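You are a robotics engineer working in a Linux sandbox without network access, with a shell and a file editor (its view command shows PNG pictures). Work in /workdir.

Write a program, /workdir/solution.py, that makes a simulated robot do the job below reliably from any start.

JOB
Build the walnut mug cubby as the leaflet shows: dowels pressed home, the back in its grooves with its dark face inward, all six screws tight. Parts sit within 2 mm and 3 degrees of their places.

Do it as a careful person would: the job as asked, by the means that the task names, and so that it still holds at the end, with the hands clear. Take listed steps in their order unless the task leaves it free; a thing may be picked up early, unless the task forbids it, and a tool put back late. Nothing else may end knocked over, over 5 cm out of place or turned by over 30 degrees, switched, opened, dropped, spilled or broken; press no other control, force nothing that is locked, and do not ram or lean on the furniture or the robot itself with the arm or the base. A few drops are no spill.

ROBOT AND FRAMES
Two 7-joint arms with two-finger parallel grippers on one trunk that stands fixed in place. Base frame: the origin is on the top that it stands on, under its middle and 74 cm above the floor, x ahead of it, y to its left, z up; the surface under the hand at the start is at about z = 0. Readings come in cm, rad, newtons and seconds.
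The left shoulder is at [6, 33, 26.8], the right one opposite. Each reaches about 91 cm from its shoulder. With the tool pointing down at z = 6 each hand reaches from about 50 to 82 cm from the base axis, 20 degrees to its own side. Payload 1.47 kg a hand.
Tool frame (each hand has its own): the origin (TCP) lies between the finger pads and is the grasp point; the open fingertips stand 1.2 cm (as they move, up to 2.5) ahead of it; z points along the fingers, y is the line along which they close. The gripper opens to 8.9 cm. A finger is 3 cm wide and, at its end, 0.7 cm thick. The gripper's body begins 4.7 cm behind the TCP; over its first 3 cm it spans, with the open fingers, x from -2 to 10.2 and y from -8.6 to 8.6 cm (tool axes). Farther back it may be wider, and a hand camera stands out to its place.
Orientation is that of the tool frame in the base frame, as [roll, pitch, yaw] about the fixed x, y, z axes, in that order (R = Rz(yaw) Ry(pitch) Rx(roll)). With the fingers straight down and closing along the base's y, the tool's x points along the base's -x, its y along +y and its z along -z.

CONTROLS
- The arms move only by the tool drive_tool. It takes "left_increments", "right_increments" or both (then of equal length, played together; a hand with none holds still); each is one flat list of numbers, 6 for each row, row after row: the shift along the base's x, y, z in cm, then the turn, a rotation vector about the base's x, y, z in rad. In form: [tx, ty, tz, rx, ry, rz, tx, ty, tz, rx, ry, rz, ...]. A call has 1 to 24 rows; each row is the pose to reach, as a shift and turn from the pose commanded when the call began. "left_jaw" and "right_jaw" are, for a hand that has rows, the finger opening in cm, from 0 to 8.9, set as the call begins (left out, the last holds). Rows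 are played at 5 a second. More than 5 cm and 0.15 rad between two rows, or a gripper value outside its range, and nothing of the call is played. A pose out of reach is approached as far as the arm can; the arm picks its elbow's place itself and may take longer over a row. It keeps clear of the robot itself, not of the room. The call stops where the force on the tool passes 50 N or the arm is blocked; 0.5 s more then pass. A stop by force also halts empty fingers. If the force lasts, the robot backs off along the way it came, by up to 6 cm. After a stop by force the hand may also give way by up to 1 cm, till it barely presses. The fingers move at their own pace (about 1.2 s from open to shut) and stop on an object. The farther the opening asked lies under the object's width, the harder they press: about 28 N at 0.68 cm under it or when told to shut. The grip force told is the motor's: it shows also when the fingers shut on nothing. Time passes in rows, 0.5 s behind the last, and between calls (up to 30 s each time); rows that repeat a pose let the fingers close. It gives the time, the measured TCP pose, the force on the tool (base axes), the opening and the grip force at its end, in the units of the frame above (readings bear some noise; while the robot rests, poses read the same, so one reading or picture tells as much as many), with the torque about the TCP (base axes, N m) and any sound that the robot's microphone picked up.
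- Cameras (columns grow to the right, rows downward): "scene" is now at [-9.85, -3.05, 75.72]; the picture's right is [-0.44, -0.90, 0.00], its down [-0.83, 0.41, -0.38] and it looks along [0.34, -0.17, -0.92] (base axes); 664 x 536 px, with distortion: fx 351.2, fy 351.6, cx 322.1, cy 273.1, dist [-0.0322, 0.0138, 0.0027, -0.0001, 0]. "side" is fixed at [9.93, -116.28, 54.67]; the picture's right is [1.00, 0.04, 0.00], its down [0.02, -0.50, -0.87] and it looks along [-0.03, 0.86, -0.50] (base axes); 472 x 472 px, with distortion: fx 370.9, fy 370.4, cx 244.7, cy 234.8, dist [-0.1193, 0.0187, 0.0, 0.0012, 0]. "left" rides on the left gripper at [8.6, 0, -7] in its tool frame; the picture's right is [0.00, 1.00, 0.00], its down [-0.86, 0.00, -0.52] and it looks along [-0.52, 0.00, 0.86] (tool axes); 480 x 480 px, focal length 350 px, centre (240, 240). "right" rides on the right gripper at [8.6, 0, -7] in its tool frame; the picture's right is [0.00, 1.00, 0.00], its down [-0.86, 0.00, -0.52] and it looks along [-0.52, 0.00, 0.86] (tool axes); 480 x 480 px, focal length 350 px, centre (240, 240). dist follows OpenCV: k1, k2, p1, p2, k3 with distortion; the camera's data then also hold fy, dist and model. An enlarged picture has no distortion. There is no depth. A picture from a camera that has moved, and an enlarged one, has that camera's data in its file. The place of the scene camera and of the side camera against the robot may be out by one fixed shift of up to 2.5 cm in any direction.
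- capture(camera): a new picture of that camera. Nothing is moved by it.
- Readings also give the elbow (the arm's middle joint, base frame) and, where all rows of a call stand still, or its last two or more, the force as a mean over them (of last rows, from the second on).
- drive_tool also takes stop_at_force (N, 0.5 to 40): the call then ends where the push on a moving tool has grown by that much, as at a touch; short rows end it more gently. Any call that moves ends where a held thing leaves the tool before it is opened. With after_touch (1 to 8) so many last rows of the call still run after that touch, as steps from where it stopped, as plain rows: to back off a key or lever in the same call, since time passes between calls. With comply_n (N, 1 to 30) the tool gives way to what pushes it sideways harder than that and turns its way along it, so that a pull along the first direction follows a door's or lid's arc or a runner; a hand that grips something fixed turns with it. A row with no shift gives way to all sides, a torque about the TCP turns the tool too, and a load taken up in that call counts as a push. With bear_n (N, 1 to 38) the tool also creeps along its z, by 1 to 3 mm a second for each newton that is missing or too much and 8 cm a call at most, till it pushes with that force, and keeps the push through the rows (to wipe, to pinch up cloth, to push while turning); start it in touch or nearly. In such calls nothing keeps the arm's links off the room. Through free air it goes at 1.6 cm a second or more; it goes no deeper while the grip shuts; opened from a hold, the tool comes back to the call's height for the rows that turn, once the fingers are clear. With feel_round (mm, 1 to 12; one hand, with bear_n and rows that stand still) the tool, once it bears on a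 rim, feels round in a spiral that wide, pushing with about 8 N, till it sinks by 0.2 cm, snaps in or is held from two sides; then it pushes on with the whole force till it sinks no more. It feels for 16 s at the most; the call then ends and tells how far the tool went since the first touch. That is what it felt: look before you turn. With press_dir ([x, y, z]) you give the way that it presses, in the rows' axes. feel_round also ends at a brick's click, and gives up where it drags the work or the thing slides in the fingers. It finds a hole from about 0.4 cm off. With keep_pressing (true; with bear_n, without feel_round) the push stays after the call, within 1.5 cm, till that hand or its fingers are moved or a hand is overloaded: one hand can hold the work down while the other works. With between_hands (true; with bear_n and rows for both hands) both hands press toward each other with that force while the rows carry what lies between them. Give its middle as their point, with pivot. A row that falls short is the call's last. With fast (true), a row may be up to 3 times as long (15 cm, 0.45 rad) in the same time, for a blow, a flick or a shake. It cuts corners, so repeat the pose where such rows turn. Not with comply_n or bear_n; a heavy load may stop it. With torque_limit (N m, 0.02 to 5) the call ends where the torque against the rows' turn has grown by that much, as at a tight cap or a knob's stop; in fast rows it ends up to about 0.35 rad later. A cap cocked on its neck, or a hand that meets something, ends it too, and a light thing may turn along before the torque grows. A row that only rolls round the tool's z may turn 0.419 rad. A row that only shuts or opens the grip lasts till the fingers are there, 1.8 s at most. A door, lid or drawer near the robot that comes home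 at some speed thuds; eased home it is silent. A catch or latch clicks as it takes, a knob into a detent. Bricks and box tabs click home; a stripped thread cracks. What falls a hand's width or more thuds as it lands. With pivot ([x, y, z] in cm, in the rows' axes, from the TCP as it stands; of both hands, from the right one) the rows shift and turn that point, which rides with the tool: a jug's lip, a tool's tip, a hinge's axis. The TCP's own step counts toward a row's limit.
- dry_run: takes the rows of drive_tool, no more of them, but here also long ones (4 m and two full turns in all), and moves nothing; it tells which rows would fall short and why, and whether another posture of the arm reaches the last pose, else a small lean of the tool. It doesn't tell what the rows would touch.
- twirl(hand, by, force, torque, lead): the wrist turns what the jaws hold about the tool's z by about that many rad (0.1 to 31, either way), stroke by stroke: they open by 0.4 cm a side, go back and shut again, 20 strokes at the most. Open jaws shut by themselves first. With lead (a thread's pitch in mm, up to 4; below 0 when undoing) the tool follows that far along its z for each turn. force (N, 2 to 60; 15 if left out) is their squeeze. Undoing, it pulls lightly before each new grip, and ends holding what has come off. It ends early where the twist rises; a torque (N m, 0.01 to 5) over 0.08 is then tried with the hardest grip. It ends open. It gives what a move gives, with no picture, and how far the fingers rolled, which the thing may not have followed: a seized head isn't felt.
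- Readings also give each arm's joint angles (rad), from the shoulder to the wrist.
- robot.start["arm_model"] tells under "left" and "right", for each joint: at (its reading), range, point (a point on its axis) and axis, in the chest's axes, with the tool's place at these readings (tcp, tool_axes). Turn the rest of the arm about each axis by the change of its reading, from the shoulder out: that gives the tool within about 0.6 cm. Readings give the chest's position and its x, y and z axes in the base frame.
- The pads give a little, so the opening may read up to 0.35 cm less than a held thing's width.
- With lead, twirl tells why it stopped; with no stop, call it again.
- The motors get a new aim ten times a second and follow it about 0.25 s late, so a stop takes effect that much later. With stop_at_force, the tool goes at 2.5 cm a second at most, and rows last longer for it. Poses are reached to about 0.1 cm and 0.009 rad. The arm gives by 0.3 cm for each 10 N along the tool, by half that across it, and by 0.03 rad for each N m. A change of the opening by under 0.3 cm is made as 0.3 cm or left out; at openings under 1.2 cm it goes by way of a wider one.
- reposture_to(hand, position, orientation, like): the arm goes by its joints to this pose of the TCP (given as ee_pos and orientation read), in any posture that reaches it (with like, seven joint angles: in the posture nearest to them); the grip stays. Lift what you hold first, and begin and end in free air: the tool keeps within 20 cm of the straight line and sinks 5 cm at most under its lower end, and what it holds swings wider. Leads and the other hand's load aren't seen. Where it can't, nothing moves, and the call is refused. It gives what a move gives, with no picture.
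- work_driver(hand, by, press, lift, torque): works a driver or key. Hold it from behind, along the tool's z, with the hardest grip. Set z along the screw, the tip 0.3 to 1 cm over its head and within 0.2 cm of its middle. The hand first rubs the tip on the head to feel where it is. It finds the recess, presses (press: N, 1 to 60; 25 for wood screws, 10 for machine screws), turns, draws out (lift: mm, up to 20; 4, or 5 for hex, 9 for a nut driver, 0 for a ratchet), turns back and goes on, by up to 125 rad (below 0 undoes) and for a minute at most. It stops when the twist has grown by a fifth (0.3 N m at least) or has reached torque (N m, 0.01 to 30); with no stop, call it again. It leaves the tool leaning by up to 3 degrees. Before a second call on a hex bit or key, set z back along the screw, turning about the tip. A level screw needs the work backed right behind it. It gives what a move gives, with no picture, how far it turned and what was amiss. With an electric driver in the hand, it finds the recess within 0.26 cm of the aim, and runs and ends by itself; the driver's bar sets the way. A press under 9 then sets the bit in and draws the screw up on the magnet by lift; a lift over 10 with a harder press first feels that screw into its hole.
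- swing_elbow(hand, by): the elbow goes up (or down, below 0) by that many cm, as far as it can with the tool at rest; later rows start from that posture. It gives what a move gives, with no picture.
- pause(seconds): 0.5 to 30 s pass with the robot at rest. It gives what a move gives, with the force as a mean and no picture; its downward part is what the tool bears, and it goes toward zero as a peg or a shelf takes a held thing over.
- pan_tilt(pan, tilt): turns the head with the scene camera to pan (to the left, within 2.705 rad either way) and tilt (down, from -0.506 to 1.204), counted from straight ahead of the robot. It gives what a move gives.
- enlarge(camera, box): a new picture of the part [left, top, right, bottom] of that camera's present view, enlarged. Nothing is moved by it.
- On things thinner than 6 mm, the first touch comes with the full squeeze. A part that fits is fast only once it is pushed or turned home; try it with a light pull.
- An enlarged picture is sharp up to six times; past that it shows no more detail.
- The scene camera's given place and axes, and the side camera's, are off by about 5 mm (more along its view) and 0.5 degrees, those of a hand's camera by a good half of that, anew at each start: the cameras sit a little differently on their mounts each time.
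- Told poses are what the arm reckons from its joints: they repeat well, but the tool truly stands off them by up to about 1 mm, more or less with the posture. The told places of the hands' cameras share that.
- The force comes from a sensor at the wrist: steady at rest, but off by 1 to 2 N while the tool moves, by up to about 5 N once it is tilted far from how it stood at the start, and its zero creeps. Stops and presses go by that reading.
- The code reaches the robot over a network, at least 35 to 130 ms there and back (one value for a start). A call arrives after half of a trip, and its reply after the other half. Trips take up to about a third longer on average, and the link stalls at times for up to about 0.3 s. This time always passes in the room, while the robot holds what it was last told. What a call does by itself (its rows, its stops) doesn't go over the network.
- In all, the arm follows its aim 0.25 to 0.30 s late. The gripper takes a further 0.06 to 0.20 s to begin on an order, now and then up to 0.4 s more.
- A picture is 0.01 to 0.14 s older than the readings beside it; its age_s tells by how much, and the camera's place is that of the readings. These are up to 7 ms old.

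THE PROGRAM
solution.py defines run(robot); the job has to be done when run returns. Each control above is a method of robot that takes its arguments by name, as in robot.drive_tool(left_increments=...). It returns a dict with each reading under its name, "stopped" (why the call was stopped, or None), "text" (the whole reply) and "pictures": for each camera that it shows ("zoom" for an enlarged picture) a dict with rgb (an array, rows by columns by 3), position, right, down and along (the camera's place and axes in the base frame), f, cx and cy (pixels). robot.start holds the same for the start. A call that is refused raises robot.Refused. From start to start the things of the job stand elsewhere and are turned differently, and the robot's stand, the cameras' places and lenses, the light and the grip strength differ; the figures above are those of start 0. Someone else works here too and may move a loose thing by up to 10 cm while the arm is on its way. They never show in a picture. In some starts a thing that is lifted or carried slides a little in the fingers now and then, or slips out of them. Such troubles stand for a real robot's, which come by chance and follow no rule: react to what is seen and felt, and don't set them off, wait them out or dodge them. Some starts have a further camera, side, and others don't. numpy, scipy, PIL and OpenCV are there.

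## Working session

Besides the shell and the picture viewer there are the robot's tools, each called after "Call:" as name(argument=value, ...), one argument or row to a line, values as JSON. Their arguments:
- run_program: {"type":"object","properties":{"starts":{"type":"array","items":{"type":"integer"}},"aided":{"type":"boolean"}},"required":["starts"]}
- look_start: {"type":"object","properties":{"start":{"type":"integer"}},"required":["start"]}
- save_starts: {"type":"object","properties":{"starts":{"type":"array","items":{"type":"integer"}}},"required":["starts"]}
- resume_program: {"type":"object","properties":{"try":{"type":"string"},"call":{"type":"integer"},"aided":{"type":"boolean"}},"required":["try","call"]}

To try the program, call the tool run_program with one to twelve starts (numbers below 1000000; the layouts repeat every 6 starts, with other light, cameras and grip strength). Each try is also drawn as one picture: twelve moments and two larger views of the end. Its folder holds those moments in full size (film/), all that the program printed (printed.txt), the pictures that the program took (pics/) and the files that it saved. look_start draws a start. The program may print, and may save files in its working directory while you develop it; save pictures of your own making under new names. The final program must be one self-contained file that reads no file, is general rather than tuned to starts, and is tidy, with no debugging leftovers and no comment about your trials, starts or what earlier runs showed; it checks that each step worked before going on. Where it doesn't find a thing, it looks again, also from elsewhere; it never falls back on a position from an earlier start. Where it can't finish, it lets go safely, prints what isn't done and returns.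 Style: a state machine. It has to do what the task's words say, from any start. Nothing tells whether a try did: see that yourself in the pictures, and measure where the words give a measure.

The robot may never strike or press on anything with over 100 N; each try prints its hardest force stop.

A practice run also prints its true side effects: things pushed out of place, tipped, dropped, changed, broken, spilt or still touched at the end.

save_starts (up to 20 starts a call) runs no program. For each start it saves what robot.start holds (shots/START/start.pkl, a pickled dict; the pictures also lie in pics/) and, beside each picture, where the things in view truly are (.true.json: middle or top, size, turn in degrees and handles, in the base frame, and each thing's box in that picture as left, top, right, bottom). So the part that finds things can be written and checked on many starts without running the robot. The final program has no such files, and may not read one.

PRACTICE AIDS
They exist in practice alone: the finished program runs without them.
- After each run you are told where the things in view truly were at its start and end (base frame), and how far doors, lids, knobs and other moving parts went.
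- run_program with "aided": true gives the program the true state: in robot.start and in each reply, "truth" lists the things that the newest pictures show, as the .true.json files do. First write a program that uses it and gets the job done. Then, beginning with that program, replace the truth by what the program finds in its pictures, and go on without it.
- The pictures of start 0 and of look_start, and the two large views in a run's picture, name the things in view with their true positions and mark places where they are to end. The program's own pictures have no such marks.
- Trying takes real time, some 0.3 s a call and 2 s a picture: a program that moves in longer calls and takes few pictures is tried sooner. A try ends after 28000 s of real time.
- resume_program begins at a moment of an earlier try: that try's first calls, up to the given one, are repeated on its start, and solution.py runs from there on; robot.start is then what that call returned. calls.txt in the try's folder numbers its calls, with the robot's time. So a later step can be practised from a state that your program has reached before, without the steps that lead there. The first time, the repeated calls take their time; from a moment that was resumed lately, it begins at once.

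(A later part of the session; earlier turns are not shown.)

```bash
cd /workdir/dev; cat a_core.py
```

```text
"""Builds the walnut mug cubby: dowels, sides, divider, back, top and six screws, in the leaflet's order.

Lengths are in cm, angles in rad, forces in N. A pose is a 4 x 4 matrix in the base frame.
"""
from collections import Counter

import cv2
import numpy as np
from scipy import ndimage
from scipy.optimize import least_squares

X, Y, Z = np.eye(3)
rad = np.radians


class Trouble(Exception):
    """A step did not work out."""


class Lost(Trouble):
    """A thing has left the fingers."""


class Astray(Trouble):
    """The bottom doesn't lie where it can be worked on."""


# ---------------------------------------------------------------- poses

def unit(v):
    v = np.asarray(v, float)
    return v / np.linalg.norm(v)


def turn(vector):
    return cv2.Rodrigues(np.array(vector, float))[0]


def turn_vector(R):
    skew = np.array([R[2, 1] - R[1, 2], R[0, 2] - R[2, 0], R[1, 0] - R[0, 1]]) / 2
    sine, cosine = np.linalg.norm(skew), (np.trace(R) - 1) / 2
    if sine < 1e-4:
        return skew if cosine > 0 else cv2.Rodrigues(np.array(R, float))[0].ravel()
    return skew / sine * np.arctan2(sine, cosine)


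def nearest_rotation(M):
    U, _, V = np.linalg.svd(M)
    return U @ V


def pose(point=(0, 0, 0), R=np.eye(3)):
    T = np.eye(4)
    T[:3, :3], T[:3, 3] = R, point
    return T


def flat(x, y, yaw, z=0.0):
    return pose((x, y, z), turn(yaw * Z))


def yaw_of(T):
    return np.arctan2(T[1, 0], T[0, 0])


def wrap(angle):
    return (angle + np.pi) % (2 * np.pi) - np.pi


def inverse(T):
    return pose(-T[:3, :3].T @ T[:3, 3], T[:3, :3].T)


def apply(T, points):
    return np.asarray(points, float) @ T[:3, :3].T + T[:3, 3]


def shifted(T, by):
    return pose(T[:3, 3] + by, T[:3, :3])


def drawn_back(T, by):
    """A tool pose moved back along its fingers."""
    return T @ pose((0, 0, -by))


def turned(T, vector, about):
    R = turn(vector)
    return pose(about + R @ (T[:3, 3] - about), R @ T[:3, :3])


def aimed(point, along, camera_side):
    """The tool pose at a point, with the fingers along one direction and the camera toward another."""
    z = unit(along)
    x = unit(np.asarray(camera_side, float) - z * (z @ camera_side))
    return pose(point, np.c_[x, np.cross(z, x), z])


def viewpoint(eye, target, up):
    """The tool pose that has its camera at the eye, looking at the target, with `up` at the top of the picture."""
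    along = unit(np.asarray(target, float) - eye)
    down = -unit(np.asarray(up, float) - along * (along @ up))
    return pose(eye, np.c_[np.cross(down, along), down, along]) @ inverse(MOUNT)


def difference(A, B):
    """The shift and the turn, in base axes, that take pose A to pose B."""
    return np.r_[B[:3, 3] - A[:3, 3], turn_vector(B[:3, :3] @ A[:3, :3].T)]


def moved(T, step):
    return pose(T[:3, 3] + step[:3], turn(step[3:]) @ T[:3, :3])


def between(A, B, shift, angle):
    """Evenly spaced poses after A up to B, at most this far apart."""
    step = difference(A, B)
    count = int(max(1, np.ceil(np.linalg.norm(step[:3]) / shift), np.ceil(np.linalg.norm(step[3:]) / angle)))
    return [moved(A, step * (i + 1) / count) for i in range(count)]


def from_angles(point, angles):
    return pose(point, turn(angles[2] * Z) @ turn(angles[1] * Y) @ turn(angles[0] * X))


def to_angles(T):
    yaw = yaw_of(T)
    R = turn(-yaw * Z) @ T[:3, :3]
    return [float(np.arctan2(-R[1, 2], R[1, 1])), float(np.arctan2(-R[2, 0], R[0, 0])), float(yaw)]


def floats(values):
    return [float(v) for v in np.ravel(values)]


# ---------------------------------------------------------------- the robot's shape

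MOUNT = pose((8.6, 0.0, -6.95), nearest_rotation(np.array([[0, 1, 0], [-.856, 0, -.517], [-.517, 0, .856]]).T))
FRAME, FOCAL = 480, 350
TIP = 2.55
WIDE_OPEN = 8.9
MAST = [(pose((0, 0, 3.5)), (5, 5, 3.5)), (pose((0, 0, 8.5)), (4, 2.8, 1.5)), (pose((-1, 0, 10.4)), (8.4, 2.7, 0.8)),
        (pose((-4.5, 0, 43), turn(-0.185 * Y)), (2.2, 2.2, 34))]
WALL = [(pose((79, 0, 50)), (10, 200, 100))]


def hand_balls(opening):
    """Balls (x, y, z, radius in the tool frame) that cover the gripper and its camera."""
    balls = [(0, 0, -15, 4.2), (-4, 0, -10.3, 2.6), (9.6, 0, -8.5, 2.1), (6.3, 0, -11, 1.5)]
    for s in (-1, 1):
        finger = s * (opening / 2 + 0.6)
        balls += [(0.4, 2.2 * s, -7.6, 3.3), (0.2, 1.2 * s, -11.5, 3.9), (0, s * (4.2 + 0.4 * opening), -5.3, 1.5),
                  (0, finger, -1.8, 1.6), (0, finger, 1.0, 1.6)]
    return np.array(balls, float)


def box_balls(T, half, spacing=2.5):
    """Balls that fill a board or a bar."""
    radius = min(half)
    axes = [np.linspace(radius - h, h - radius, int(np.ceil(2 * (h - radius) / spacing)) + 1) for h in half]
    points = np.stack(np.meshgrid(*axes), -1).reshape(-1, 3)
    return np.c_[apply(T, points), np.full(len(points), radius + 0.2)]


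def box_distance(points, T, half):
    outside = np.abs((points - T[:3, 3]) @ T[:3, :3]) - half
    return np.linalg.norm(np.maximum(outside, 0), axis=-1) + np.minimum(outside.max(-1), 0)


def ball_gap(points, radii, other_points, other_radii):
    apart = np.linalg.norm(points[..., :, None, :] - other_points[..., None, :, :], axis=-1)
    return (apart - radii[:, None] - other_radii).min((-1, -2))


class Arm:
    """Kinematics of one arm, for many postures at once."""

    def __init__(self, model, chest):
        self.zero = np.array(model["at"])
        self.low, self.high = np.array(model["range"]).T
        self.points = apply(chest, model["point"])
        self.axes = np.array([unit(a) for a in model["axis"]]) @ chest[:3, :3].T
        self.tool = chest @ pose(model["tcp"], nearest_rotation(np.array(model["tool_axes"]).T))
        self.skew = np.array([np.cross(np.eye(3), a) for a in self.axes])
        self.shoulder = self.points[0]
        shoulder, _, upper, elbow, wrist, _, flange = self.points
        fore = wrist + self.axes[4] * ((elbow - wrist) @ self.axes[4])
        along, up = self.tool[:3, 2], unit(upper - shoulder)
        inward, outward = np.sign(shoulder[1]) * self.axes[[1, 3]] * [[-1], [1]]
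        balls = [(0, shoulder * (1, 1, f), 5.3) for f in (0.1, 0.35, 0.6, 0.8, 1.0)] + [(0, shoulder + 4.5 * inward, 5.3)]
        self.column = len(balls)
        balls += [(1, shoulder + a * inward + b * up, 5.3) for a, b in ((8.8, 0), (8.8, 6), (7.5, 11), (0, 12), (0, 18), (0, 24))]
        self.root = len(balls)
        balls += [(2, elbow + a * outward, 5.5) for a in (-1.5, 3.5, 8.5)]
        balls += [(3, fore + 8 * outward + f * (wrist - fore), 4.8) for f in (0.05, 0.25)]
        balls += [(4, fore + f * (wrist - fore), 5.3) for f in (0.25, 0.43, 0.62, 0.8)]
        self.outer = len(balls)
        balls += [(4, wrist + s * self.axes[5], 5.0) for s in (-3, 3)]
        balls += [(5, flange - d * along, 4.3) for d in (12, 8, 4)]
        self.ball_links, self.ball_points, self.ball_radii = (np.array(v) for v in zip(*balls))

    def links(self, Q):
        R, t = np.tile(np.eye(3), (len(Q), 1, 1)), np.zeros((len(Q), 3))
        turns, shifts = [], []
        for point, K, change in zip(self.points, self.skew, (Q - self.zero).T):
            pivot = R @ point + t
            R = R @ (np.eye(3) + np.sin(change)[:, None, None] * K + (1 - np.cos(change))[:, None, None] * (K @ K))
            t = pivot - R @ point
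            turns.append(R)
            shifts.append(t)
        return np.stack(turns, 1), np.stack(shifts, 1)

    def forward(self, q):
        R, t = self.links(np.array([q]))
        return pose(t[0, -1], R[0, -1]) @ self.tool

    def balls(self, Q, on_tool):
        R, t = self.links(np.atleast_2d(Q))
        arm = np.einsum("nbij,bj->nbi", R[:, self.ball_links], self.ball_points) + t[:, self.ball_links]
        hand = np.einsum("nij,bj->nbi", R[:, -1], apply(self.tool, on_tool[:, :3])) + t[:, -1, None]
        return np.concatenate([arm, hand], 1), np.r_[self.ball_radii, on_tool[:, 3]]

    def room(self, Q):
        """How far each posture stays from the joints' limits; the elbow may come closer to its own."""
        return (np.minimum(Q - self.low, self.high - Q) + (0, 0, 0, 0.17, 0, 0, 0)).min(1)

    def solve(self, T, Q, steps, free=np.ones(7)):
        """Moves the postures Q toward the pose T; also tells which of them get there."""
        Q = np.array(Q, float)
        for _ in range(steps):
            R, t = self.links(Q)
            tcp, axes = R[:, -1] @ self.tool[:3, 3] + t[:, -1], R[:, -1] @ self.tool[:3, :3]
            twist = np.cross(axes.transpose(0, 2, 1), T[:3, :3].T).sum(1) / 2
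            error = np.c_[(T[:3, 3] - tcp) / 30, twist]
            A = np.einsum("nkij,kj->nki", R, self.axes)
            P = np.einsum("nkij,kj->nki", R, self.points) + t
            J = np.concatenate([np.cross(A, tcp[:, None] - P) / 30, A], 2) * free[:, None]
            move = (J @ np.linalg.solve(J.transpose(0, 2, 1) @ J + 1e-3 * np.eye(6), error[..., None]))[..., 0]
            move *= np.minimum(1, 0.5 / (np.abs(move).max(1) + 1e-9))[:, None]
            Q = np.clip(Q + move, self.low + 0.03, self.high - 0.03)
        upright = np.einsum("nij,ij->n", axes, T[:3, :3]) > 2
        return Q, upright & (np.linalg.norm(error, axis=1) < 2e-3)

    def postures(self, T):
        """Distinct postures that reach the pose T with the elbow up and the wrist bent the usual way."""
        rng = np.random.default_rng(0)
        seeds = rng.uniform([-1.8, -0.9, 0, 1.2, -2.6, 0.5, -2.8], [1.8, 0.8, 0, 2.8, 2.6, 2.4, 2.8], (70, 7))
        seeds[:, 2] = np.resize([0, 0, 0, 0.4, -0.4], len(seeds))
        Q, good = self.solve(T, seeds, 30, np.array([1, 1, 0, 1, 1, 1, 1.0]))
        found = []
        for q in Q[good & (Q[:, 5] > 0.2) & (Q[:, 3] > 0.6) & (np.abs(Q[:, 0]) < 2.3)]:
            if all(np.abs(q - other).max() > 0.1 for other in found):
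                found.append(q)
        return np.array(found).reshape(-1, 7)


class Hand:
    """One arm with its gripper and camera: it plans its ways and makes the robot's calls."""

    def __init__(self, cell, name):
        start = cell.robot.start
        chest = pose(start["chest position"], nearest_rotation(np.array(start["chest axes"]).T))
        self.cell, self.name = cell, name
        self.arm = Arm(cell.arm_model[name], chest)
        self.base = self.arm.shoulder * (1, 1, 0)
        self.side = np.sign(self.base[1])
        self.held, self.load = None, np.zeros((0, 4))
        self.camera_error, self.table_colour = np.eye(4), np.ones(3)
        self.rng = np.random.default_rng(1)
        self.aim = self.T

    def reading(self, key):
        return np.array(self.cell.reply[f"{self.name}_{key}"], float)

    @property
    def T(self):
        return from_angles(self.reading("ee_pos"), self.reading("orientation"))

    @property
    def q(self):
        return self.reading("joint angles")

    @property
    def opening(self):
        return float(self.reading("opening"))

    @property
    def force(self):
        return self.reading("wrist_force")

    @property
    def other(self):
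        return next(hand for hand in self.cell.hands if hand is not self)

    def carry(self, T=None, half=None):
        """Notes the box, in the tool frame, that the hand holds; without one, that it holds nothing."""
        self.held, self.load = (None, np.zeros((0, 4))) if T is None else ((T, half), box_balls(T, half))

    def outline(self, Q):
        return self.arm.balls(Q, np.r_[hand_balls(self.opening), self.load])

    # planning

    def clearance(self, Q, touching=False):
        """The least gap to anything for each posture; with touching, the fingers and the load don't count."""
        arm = self.arm
        points, radii = self.outline(Q)
        body = len(arm.ball_radii) + len(hand_balls(0))
        if touching:
            keep = np.r_[np.ones(len(arm.ball_radii), bool), hand_balls(0)[:, 2] < -7]
            points, radii = points[:, :body][:, keep], radii[:body][keep]
        moving, moving_radii = points[:, arm.column:], radii[arm.column:]
        slack = 2.7 * (np.arange(arm.column, len(radii)) < arm.root)  # the shoulder keeps to its way exactly
        gap = (moving[..., 2] - moving_radii).min(1)
        for T, half in self.cell.obstacles():
            gap = np.minimum(gap, (box_distance(moving, T, half) - moving_radii + slack).min(1))
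        other, other_radii = self.other.outline(self.other.q)
        if touching:
            other, other_radii = other[:, :body], other_radii[:body]
        gap = np.minimum(gap, ball_gap(moving, moving_radii, other, other_radii))
        root = slice(0, arm.root)
        gap = np.minimum(gap, ball_gap(points[:, arm.outer:], radii[arm.outer:], points[:, root], radii[root]) + 1)
        if len(radii) > body:
            fore = slice(arm.root, arm.outer + 2)
            gap = np.minimum(gap, ball_gap(points[:, body:], radii[body:], points[:, fore], radii[fore]))
        return gap

    def strain(self, Q):
        """For each posture, how hard the load's weight turns it between the pads, against what they hold safely."""
        if not self.held:
            return np.zeros(len(Q))
        (T, half), down = self.held, -(self.arm.links(Q)[0][:, -1] @ self.arm.tool[:3, :3])[:, 2]
        return np.abs(np.cross(T[:3, 3], down)[:, 1]) * np.prod(half) / min(half) / 400

    def rate(self, poses):
        """The best posture for the first pose from which straight moves reach the others, and its cost."""
        arm = self.arm
        Q = arm.postures(poses[0])
        if not len(Q):
            return None, np.inf
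        cost = 2.5 * np.abs(Q[:, 2]) + 0.1 * np.abs(Q - self.q).sum(1) + 2 * np.maximum(np.abs(Q[:, 1]) - 1.2, 0)
        gap, room, now = self.clearance(Q), arm.room(Q), Q
        cost[gap < 0.2] = np.inf
        for A, B in zip(poses, poses[1:]):
            for T in between(A, B, 4.0, 0.2):
                now, good = arm.solve(T, now, 6)
                near = self.clearance(now, touching=True)
                cost[~good | (near < -0.3)] = np.inf
                gap, room = np.minimum(gap, near + 1), np.minimum(room, arm.room(now))
        cost += 0.5 * np.maximum(2.5 - gap, 0) + 8 * np.maximum(0.25 - room, 0)
        best = int(np.argmin(cost))
        return Q[best], cost[best]

    def choose(self, options, good_enough=0.9):
        """The index of the best of some pose sequences; earlier ones are preferred."""
        costs = []
        for poses in options:
            costs.append(self.rate(poses)[1] + 0.1 * len(costs))
            if costs[-1] < good_enough:
                break
        if not np.isfinite(min(costs)):
            raise Trouble(f"the {self.name} hand can't reach its place")
        return int(np.argmin(costs))

    def path(self, goal, margins):
        """Postures from the present one to the goal with free straight ways between them."""
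        start, arm = self.q, self.arm
        ends = np.array([start, goal])
        end_gaps, most_strain = self.clearance(ends), max(1, *self.strain(ends) + 0.15)

        def free(a, b, margin):
            Q = np.linspace(a, b, int(np.abs(b - a).max() / 0.04) + 2)
            if self.strain(Q).max() > most_strain:
                return False
            from_ends = np.abs(Q[:, None] - ends).max(2)
            need = np.minimum(margin, (end_gaps - 0.15 + 6 * np.maximum(from_ends - 0.05, 0)).min(1))
            return all((self.clearance(Q[k::3]) >= need[k::3]).all() for k in range(min(3, len(Q))))

        def raised(q, height):
            T = arm.forward(q)
            if T[2, 3] > height - 2:
                return []
            Q, good = arm.solve(shifted(T, (height - T[2, 3]) * Z), [q], 25)
            return [Q[0]] if good[0] and Q[0, 5] > 0.2 else []

        for margin in margins:
            for height in (0, 16, 28, 38, 50):
                way = [start, *raised(start, height), *raised(goal, height), goal]
                if all(free(a, b, margin) for a, b in zip(way, way[1:])):
                    if len(way) > 2 and free(way[0], way[2], margin):
                        del way[1]
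                    return way
        return self.wander(start, goal, lambda a, b: free(a, b, 2.5))

    def wander(self, start, goal, free):
        """Grows a tree of postures from either end until they meet, and shortens the way through them."""
        trees = [[(start, None)], [(goal, None)]]
        for k in range(700):
            spread = (0.3 + k / 400) * np.array([1, .7, .1, 1, .6, .6, .8])
            sample = start + self.rng.random() * (goal - start) + self.rng.normal(size=7) * spread
            sample, tips = np.clip(sample, self.arm.low + 0.1, self.arm.high - 0.1), []
            sample[5] = max(sample[5], 0.4)
            for tree in trees:
                node = min(tree, key=lambda n: np.linalg.norm(n[0] - sample))
                reach = np.linalg.norm(sample - node[0])
                if free(node[0], sample):
                    tree.append((sample, node))
                    tips.append(tree[-1])
                elif reach > 0.35 and free(node[0], part := node[0] + (sample - node[0]) * 0.35 / reach):
                    tree.append((part, node))
            if len(tips) == 2:
                break
        else:
            raise Trouble(f"the {self.name} hand finds no free way")
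        halves = [[], []]
        for half, node in zip(halves, tips):
            while node is not None:
                half.append(node[0])
                node = node[1]
        way = halves[0][::-1] + halves[1][1:]
        for _ in range(40):
            i = self.rng.integers(1, len(way) - 1)
            middle = way[i] + self.rng.uniform(0.2, 0.6) * ((way[i - 1] + way[i + 1]) / 2 - way[i])
            if len(way) > 3 and free(way[i - 1], way[i + 1]):
                del way[i]
            elif free(way[i - 1], middle) and free(middle, way[i + 1]):
                way[i] = middle
        return way

    # moving

    def travel(self, T, *then):
        """Goes through free air to T, in a posture from which straight moves reach the further poses."""
        goal, cost = self.rate([T, *then])
        if not np.isfinite(cost):
            raise Trouble(f"the {self.name} hand can't reach its place")
        self.take_posture(goal)
        return goal

    def take_posture(self, goal):
        for margins in ((4.0, 2.5), (4.0, 2.5), (7.0, 5.0, 2.5), (9.0, 6.0, 2.5)):
            way = self.path(np.array(goal), margins)
            if all(self.sweep(q) for q in way[1:]):
                return
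        raise Trouble(f"the {self.name} hand doesn't get to its place")

    def sweep(self, goal):
        """Leads the tool along the way on which all joints turn evenly to this posture.

        The arm lets its elbow drift as it goes, so the elbow is set right wherever that comes to much."""
        pace, swing = (3.0, 0.11) if len(self.load) else (4.5, 0.14)
        poses = [self.arm.forward(q) for q in np.linspace(self.q, goal, 31)]
        steps = np.array([difference(A, B) for A, B in zip(poses, poses[1:])])
        effort = np.maximum(np.linalg.norm(steps[:, :3], axis=1) / pace, np.linalg.norm(steps[:, 3:], axis=1) / swing)
        effort = np.r_[0, np.cumsum(effort + 1e-6)]
        marks = np.interp(np.linspace(0, effort[-1], int(1.05 * effort[-1]) + 2)[1:], effort, np.linspace(0, 1, 31))
        rows, drifted = [], self.q
        for k, q in enumerate(self.q + np.outer(marks, goal - self.q), 1):
            rows.append(self.arm.forward(q))
            drifted = self.arm.solve(rows[-1], [drifted], 3)[0][0]
            if k == len(marks) or self.stray(drifted, q) > 1:
                stopped = self.follow(rows, 4.9, 0.149)
                if stopped and "force" in stopped:
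                    raise Trouble(f"the {self.name} hand met something on its way")
                if not stopped and self.stray(self.q, q) > (1 if k == len(marks) else 0.7):
                    self.reposture(q)
                if stopped or self.stray(self.q, q) > 1.3:
                    return False
                rows, drifted = [], self.q
        return True

    def stray(self, q, planned):
        """How far a posture is from the planned one with the same pose of the tool, against what does no harm."""
        (here, there), (gap, planned_gap) = self.outline([q, planned])[0], self.clearance([q, planned])
        return max(np.linalg.norm(here - there, axis=1).max() / 8, np.abs(q - planned)[3:].max() / 0.6,
                   (planned_gap - gap) / max(planned_gap - 1.5, 1.5))

    def reposture(self, q):
        T = self.arm.forward(q)
        try:
            self.cell.call("reposture_to", hand=self.name, position=floats(T[:3, 3]), orientation=to_angles(T),
                           like=floats(q))
            self.aim = self.T
        except self.cell.robot.Refused:
            pass

    def drive(self, poses, **options):
        """One call of drive_tool through these poses; gives the reason why it fell short, or None."""
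        options[f"{self.name}_increments"] = floats([difference(self.aim, T) for T in poses])
        stopped = self.cell.call("drive_tool", **options)["stopped"]
        off, free = difference(self.T, poses[-1]), "bear_n" not in options and np.linalg.norm(self.force) < 15
        if not stopped and free and (np.linalg.norm(off[:3]) > 1.5 or np.linalg.norm(off[3:]) > 0.1):
            stopped = "out of reach"
        self.aim = self.T if stopped or "bear_n" in options else poses[-1]
        return stopped

    def follow(self, poses, pace=3.0, swing=0.1, **options):
        """Goes straight from pose to pose, at most `pace` cm and `swing` rad a row."""
        rows = [T for A, B in zip([self.aim, *poses], poses) for T in between(A, B, pace, swing)]
        for batch in np.array_split(rows, (len(rows) + 23) // 24):
            stopped = self.drive(batch, **options)
            if stopped:
                return stopped
        return None

    def line(self, T, pace=3.0, swing=0.1):
        """Goes straight to T through free air and makes up for what it falls short."""
        stopped = self.follow([T], pace, swing)
        for _ in range(2):
            off = difference(self.T, T)
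            if stopped or (np.linalg.norm(off[:3]) < 0.13 and np.linalg.norm(off[3:]) < 0.012):
                break
            self.aim = self.T
            stopped = self.follow([T], pace, swing)
        if stopped:
            raise Trouble(f"the {self.name} hand was stopped: {stopped}")

    def touch(self, T, force, pace=0.5):
        """Goes straight toward T; tells whether something stopped it before."""
        return bool(self.follow([T], pace, 0.03, stop_at_force=force))

    def wiggle(self, T, sway):
        """Goes slowly to T while swaying to and fro."""
        step = difference(self.aim, T)
        self.drive([shifted(moved(self.aim, step * k / 24), np.sin(k * np.pi / 3) * sway) for k in range(1, 25)])

    def bear(self, force, direction, seconds=2.0, **options):
        return self.drive([self.aim] * min(24, int(5 * seconds)), bear_n=force, press_dir=floats(direction), **options)

    def jaw(self, opening):
        self.drive([self.aim], **{f"{self.name}_jaw": float(opening)})

    def grasp(self, width):
        """Shuts the fingers; tells whether they hold something of this width."""
        self.jaw(0)
        return max(width - 0.36, 0.4 * width) < self.opening < width + 0.2

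    def release(self, opening):
        self.carry()
        self.jaw(opening)

    def rise(self, by, pace=3.0):
        self.line(shifted(self.aim, by * Z), pace)

    def look(self, points=None, border=1.5):
        """A picture of this hand's camera; with points, of the part that holds them, enlarged."""
        self.cell.call("pause", seconds=0.5)
        if points is not None:
            in_camera = apply(inverse(self.T @ MOUNT), np.reshape(points, (-1, 3)))
            depth = np.maximum(in_camera[:, 2:], 1)
            pixels, reach = FRAME / 2 + FOCAL * in_camera[:, :2] / depth, FOCAL * border / depth
            low, high = np.clip([(pixels - reach).min(0), (pixels + reach).max(0)], 0, FRAME)
            size = max((high - low).max(), FRAME / 6)
            if size < 0.8 * FRAME:
                corner = np.clip((low + high - size) / 2, 0, FRAME - size)
                box = [int(v) for v in (*corner, *(corner + size))]
                return self.view(self.cell.call("enlarge", camera=self.name, box=box)["pictures"]["zoom"])
        return self.view(self.cell.call("capture", camera=self.name)["pictures"][self.name])

    def view(self, picture):
        return View(picture, self.camera_error, self.table_colour, self.opening)

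    def tool_in(self, view):
        """This hand's pose when a picture was just taken; its own camera tells that most exactly."""
        return view.tool if np.linalg.norm((view.tool - self.T)[:3, 3]) < 1 else self.T


class Cell:
    """The robot with both hands, and the boxes that they must keep clear of."""

    def __init__(self, robot):
        self.robot, self.reply = robot, robot.start
        self.arm_model = robot.start["arm_model"]
        self.boxes = {"mast": MAST, "wall": WALL}
        self.hands = [Hand(self, "left"), Hand(self, "right")]

    def call(self, name, **arguments):
        reply = getattr(self.robot, name)(**arguments)
        if "left_ee_pos" in reply:
            self.reply = reply
        for hand in self.hands:
            if hand.held and hand.opening < 0.8 * min(hand.held[1]):
                hand.carry()
                hand.aim = hand.T
                raise Lost(f"what the {hand.name} hand held has slipped out")
        return reply

    def obstacles(self):
        return [(T, np.array(half)) for boxes in self.boxes.values() for T, half in boxes]
```

```bash
cd /workdir/runs; grep -n 'STATE' 065_start24/log.txt | tail -12; awk -F'[][ ]' '$2>=405' 065_start24/log.txt | cut -c1-260 | head -120
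```

```text
88:[294 494] STATE set_dowel right side [ -4.8 -16.2   1.6] real 340
93:[303 509] STATE press_dowel right side [ -4.8 -16.2   1.6] real 350
99:[311 519] STATE fetch_dowel right side [  3.5 -16.2   1.6] real 355
101:[321 536] STATE set_dowel right side [  3.5 -16.2   1.6] real 363
106:[331 553] STATE press_dowel right side [  3.5 -16.2   1.6] real 375
112:[339 564] STATE fetch_board right side [  3.5 -16.2   1.6] real 381
117:[352 586] STATE lift_board right side [  3.5 -16.2   1.6] real 394
118:[354 590] STATE pass_foot right side [  3.5 -16.2   1.6] real 396
122:[376 638] STATE pass_head right side [  3.5 -16.2   1.6] real 435
126:[392 671] STATE set_upright right side [  3.5 -16.2   1.6] real 457
138:[452 753] STATE set_upright right side [  3.5 -16.2   1.6] real 520
143:[460 764] STATE give_up right side [  3.5 -16.2   1.6] real 530
[405 697] held right 0 [-0.052 -0.071  0.031 -0.001  0.    -0.001] share 0.995 0.99 doubt [0.022 0.043 0.129 0.001 0.002 0.007]
[408 702] sink 1 0 0.047
[413 708] sink 0 0 -0.043
[419 714] sink 0.13 0 -0.00304
[425 721] sink -0.13 0 -0.00304
[431 729] sink 0 0.12 0.027
[437 736] sink 0 -0.12 0.017
[443 742] sink 0.26 0 0.057
[450 750] sink -0.26 0 0.027
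[452 753] TROUBLE set_upright the right side doesn't go onto its dowels None
[452 753] STATE set_upright right side [  3.5 -16.2   1.6] real 520
[457 757] track cubby [-0.256 -0.002  0.405] share 0.368 [0.368 0.   ] doubt [0.042 0.5   0.004]
[460 761] SOUND None thud
[460 761] STOP drive_tool stopped in row 6 (right hand): the held thing left the tool; the commanded pose is now the measured one [-0.3 -0.5  0.7] [ 0.9 -0.5 -0.2]
[460 764] TROUBLE set_upright what the right hand held has slipped out stopped in row 6 (right hand): the held thing left the tool; the commanded pose is now the measured one
[460 764] STATE give_up right side [  3.5 -16.2   1.6] real 530
[461 764] STOP drive_tool stopped in row 1 (right hand): the held thing left the tool; the commanded pose is now the measured one [-0.3 -0.4  0.7] [ 0.7 -0.5 -0.2]
[461 764] sweep left False want [-1.86 -0.06  0.    1.4   0.    1.8  -0.  ] got [-1.6  -0.06 -0.24  1.4  -0.02  1.8   0.01] stopped in row 1 (right hand): the held thing left the tool; the commanded pose is now the measured one
```

```bash
cd /workdir/runs; sed -n 1,143p 065_start24/log.txt | cut -c1-200 | sed -n '18,131p'
```

```text
[99 157] site (26.50 -26.00 0.00 | -6.00) cubby (26.71 -25.79 0.00 | -3.67) [0.3   0.343 0.681]
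[99 157] STATE calibrate None None real 135
[114 177] calibration [-0.108 -0.304 -0.003  0.09  -0.063  0.118 -0.004  0.004  0.003] [0.986 0.988 0.728 1.    1.    0.927 0.996 0.688] [0.023 0.024 0.004 0.058 0.043 0.026 0.001 0.002 0.004]
[114 177] STATE sort_pins None None real 149
[121 187] track stand [-0.084 -0.206 -0.251] share 1 [1.] doubt [0.018 0.031 0.003]
[123 188] pins [ 0.125  0.102 -0.032 -0.032  0.119  0.13  -0.052 -0.046  0.117  0.137 -0.034 -0.039]
[123 188] STATE fetch_dowel left side [-4.8 16.2  1.6] real 156
[127 195] track stand [ 0.02  -0.034 -0.016] share 0.984 [0.984] doubt [0.015 0.027 0.003]
[131 202] STATE set_dowel left side [-4.8 16.2  1.6] real 164
[138 216] track cubby [0.053 0.003 0.071] share 1 [1. 1.] doubt [0.02  0.01  0.001]
[138 216] dowel slide 0.06 0.986
[140 219] sunk [-0.021  0.006  0.39 ]
[141 222] pushed [-0.011  0.016  0.63 ]
[143 224] STATE press_dowel left side [-4.8 16.2  1.6] real 178
[147 229]    press [-2.7 -1.1 13.1] height 0.24 None
[148 230]    press [-2.7 -4.7 21.1] height -0.13 None
[149 231]    press [-4.3 -2.2 29.6] height -0.18 None
[150 232]    press [-4.3 -3.3 35.3] height -0.18 None
[150 232] pressed -0.18 [-4.3 -3.3 35.3] None
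[151 234] STATE fetch_dowel left side [ 3.5 16.2  1.6] real 184
[159 248] track stand [-0.016  0.02   0.04 ] share 1 [1.] doubt [0.01  0.039 0.002]
[163 254] STATE set_dowel left side [ 3.5 16.2  1.6] real 194
[171 269] track cubby [-0.035 -0.126  0.431] share 0.897 [0.846 0.917] doubt [0.014 0.012 0.001]
[171 269] dowel slide 0.08 0.809
[173 273] sunk [-0.033 -0.007  0.38 ]
[174 276] pushed [0.007 0.033 1.11 ]
[176 278] STATE press_dowel left side [ 3.5 16.2  1.6] real 207
[181 285]    press [-2.3 -1.  11.5] height 0.169 None
[182 286]    press [-1.  -1.4 18.7] height -0.181 None
[183 287]    press [-0.8 -2.5 26.6] height -0.291 None
[184 288]    press [-4.3 -1.  36.7] height -0.311 None
[185 289]    press [-2.7 -1.4 38.9] height -0.321 None
[185 289] pressed -0.321 [-2.7 -1.4 38.9] None
[187 292] STATE fetch_board left side [ 3.5 16.2  1.6] real 214
[191 297] track rack [ 0.034 -0.233 -0.182] share 0.913 [0.879] doubt [0.022 0.014 0.001]
[195 302] track rack [ 0.106 -0.006  0.274] share 0.749 [0.65] doubt [0.018 0.008 0.001]
[195 302] in rack left side [ 0.041 -0.001 -0.011  0.001  0.    -0.003] 0.725 [0.046 0.121 0.042 0.009 0.002 0.004]
[197 306] at board [ 0.064 -0.019 -0.069]
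[198 307] STATE lift_board left side [ 3.5 16.2  1.6] real 224
[201 312] STATE pass_foot left side [ 3.5 16.2  1.6] real 227
[212 340] held right 0 [-0.141  0.28  -0.013  0.006  0.052  0.009] share 0.779 0.718 doubt [0.205 0.07  0.031 0.003 0.003 0.004]
[215 342] held right 0 [ 0.13   0.047  0.063 -0.     0.006 -0.003] share 0.853 0.811 doubt [0.032 0.018 0.019 0.001 0.002 0.001]
[217 346] took [-0.018  0.051  0.037] [-0.5  0.9  0.8]
[220 350] STATE pass_head left side [ 3.5 16.2  1.6] real 254
[229 373] held left 0 [-0.126  0.002 -0.078 -0.007  0.011 -0.003] share 0.872 0.844 doubt [0.029 0.043 0.139 0.003 0.002 0.003]
[232 376] held left 0 [-0.033  0.043  0.051  0.001  0.001 -0.001] share 0.947 0.941 doubt [0.015 0.015 0.023 0.001 0.001 0.001]
[234 380] took [ 0.07  -0.012  0.108] [ 2.  -0.3 -0.7]
[237 384] STATE set_upright left side [ 3.5 16.2  1.6] real 278
[244 404] track cubby [-0.384 -0.564  0.535] share 0.72 [0.678 0.   ] doubt [0.044 0.032 0.003]
[246 405] held right 0 [-0.037 -0.002  0.077  0.002 -0.001 -0.   ] share 0.887 0.882 doubt [0.027 0.047 0.207 0.001 0.002 0.007]
[250 411] sink 1 0 0.0997
[254 417] sink 0 0 0.49
[255 419] second touch [ 0.005 -0.039  0.68 ]
[256 420] STATE press_upright left side [ 3.5 16.2  1.6] real 301
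[261 427]    press [-3.2 -1.7 11.7] height 1.18 None
[262 428]    press [-3.1 -3.9 20.8] height 1.09 None
[263 429]    press [-3.8 -3.2 26. ] height 0.97 None
[264 430]    press [-3.6 -3.1 30.5] height 0.87 None
[265 434]    press [-1.9 -1.2 28.8] height 0.51 None
[266 436]    press [-1.1 -1.7 32.4] height 0.51 None
[267 440]    press [-0.7 -1.3 31.4] height 0.34 None
[268 444]    press [-0.7 -0.2 32.8] height 0.17 None
[269 448]    press [-0.8  0.2 32.6] height 0.01 None
[270 452]    press [-0.6  0.1 32.9] height -0.08 None
[271 456]    press [ 1.5 -1.  34.5] height -0.17 None
[272 461]    press [-1.9 -0.8 36.7] height -0.17 None
[272 461] pressed -0.17 [-1.9 -0.8 36.7] None
[279 470] track cubby [-0.171  0.062  0.134] share 0.997 [1.    0.979] doubt [0.011 0.02  0.001]
[279 470] STATE fetch_dowel right side [ -4.8 -16.2   1.6] real 330
[290 488] track stand [-0.026  0.01  -0.045] share 0.973 [0.972] doubt [0.014 0.059 0.003]
[294 494] STATE set_dowel right side [ -4.8 -16.2   1.6] real 340
[298 501] track cubby [ 0.086 -0.023 -0.015] share 1 [1.    0.979] doubt [0.019 0.01  0.001]
[298 501] dowel slide 0.1 0.962
[300 505] sunk [ 0.05  -0.011  0.42 ]
[301 507] pushed [0.04  0.019 0.68 ]
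[303 509] STATE press_dowel right side [ -4.8 -16.2   1.6] real 350
[307 514]    press [-1.8  1.8 13.7] height 0.202 None
[308 516]    press [-3.   2.6 20.4] height -0.118 None
[309 516]    press [-7.1  1.9 33. ] height -0.168 None
[310 518]    press [-0.5  4.4 33.4] height -0.168 None
[310 518] pressed -0.168 [-0.5  4.4 33.4] None
[311 519] STATE fetch_dowel right side [  3.5 -16.2   1.6] real 355
[317 530] track stand [ 0.004 -0.043 -0.008] share 0.98 [0.922] doubt [0.011 0.014 0.002]
[321 536] STATE set_dowel right side [  3.5 -16.2   1.6] real 363
[326 545] track cubby [-0.129  0.031 -0.355] share 0.994 [0.985 0.958] doubt [0.013 0.011 0.001]
[326 545] dowel slide 0.1 0.895
[328 549] sunk [ 0.036 -0.069  0.58 ]
[329 551] pushed [-0.004 -0.049  1.12 ]
[331 553] STATE press_dowel right side [  3.5 -16.2   1.6] real 375
[335 559]    press [-1.7  1.8 13.4] height 0.217 None
[336 560]    press [-1.2  1.8 19.3] height -0.133 None
[337 561]    press [-4.2 -1.1 29.3] height -0.263 None
[338 562]    press [-1.2  4.  33.4] height -0.273 None
[338 562] pressed -0.273 [-1.2  4.  33.4] None
[339 564] STATE fetch_board right side [  3.5 -16.2   1.6] real 381
[345 575] track rack [-0.123  0.009 -0.287] share 0.88 [0.845] doubt [0.023 0.012 0.001]
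[349 580] track rack [0.086 0.004 0.053] share 0.809 [0.759] doubt [0.012 0.011 0.001]
[349 580] in rack right side [ 0.037 -0.007  0.025  0.     0.     0.001] 0.985 [0.019 0.03  0.039 0.003 0.002 0.002]
[351 584] at board [-0.031  0.034  0.196]
[352 586] STATE lift_board right side [  3.5 -16.2   1.6] real 394
[354 590] STATE pass_foot right side [  3.5 -16.2   1.6] real 396
[368 627] held right 0 [-0.229  0.29   0.202  0.002  0.006  0.009] share 0.894 0.864 doubt [0.175 0.063 0.029 0.003 0.002 0.004]
[371 629] held right 0 [ 0.015  0.003  0.002  0.001  0.001 -0.002] share 0.962 0.942 doubt [0.027 0.019 0.013 0.001 0.001 0.001]
[373 634] took [-0.021  0.04   0.027] [-0.1  0.8  0.5]
[376 638] STATE pass_head right side [  3.5 -16.2   1.6] real 435
[384 661] held left 0 [-0.229  0.005 -0.018  0.001  0.004 -0.008] share 0.887 0.88 doubt [0.028 0.042 0.129 0.003 0.002 0.003]
[387 663] held left 0 [-0.02   0.028  0.118 -0.001  0.     0.   ] share 0.938 0.935 doubt [0.014 0.014 0.022 0.001 0.001 0.001]
[389 667] took [0.062 0.01  0.024] [ 1.6 -0.6 -1.4]
[392 671] STATE set_upright right side [  3.5 -16.2   1.6] real 457
[403 695] track cubby [-0.254  0.188 -0.586] share 0.872 [0.628 0.   ] doubt [0.045 0.039 0.003]
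[405 697] held right 0 [-0.052 -0.071  0.031 -0.001  0.    -0.001] share 0.995 0.99 doubt [0.022 0.043 0.129 0.001 0.002 0.007]
[408 702] sink 1 0 0.047
[413 708] sink 0 0 -0.043
[419 714] sink 0.13 0 -0.00304
```

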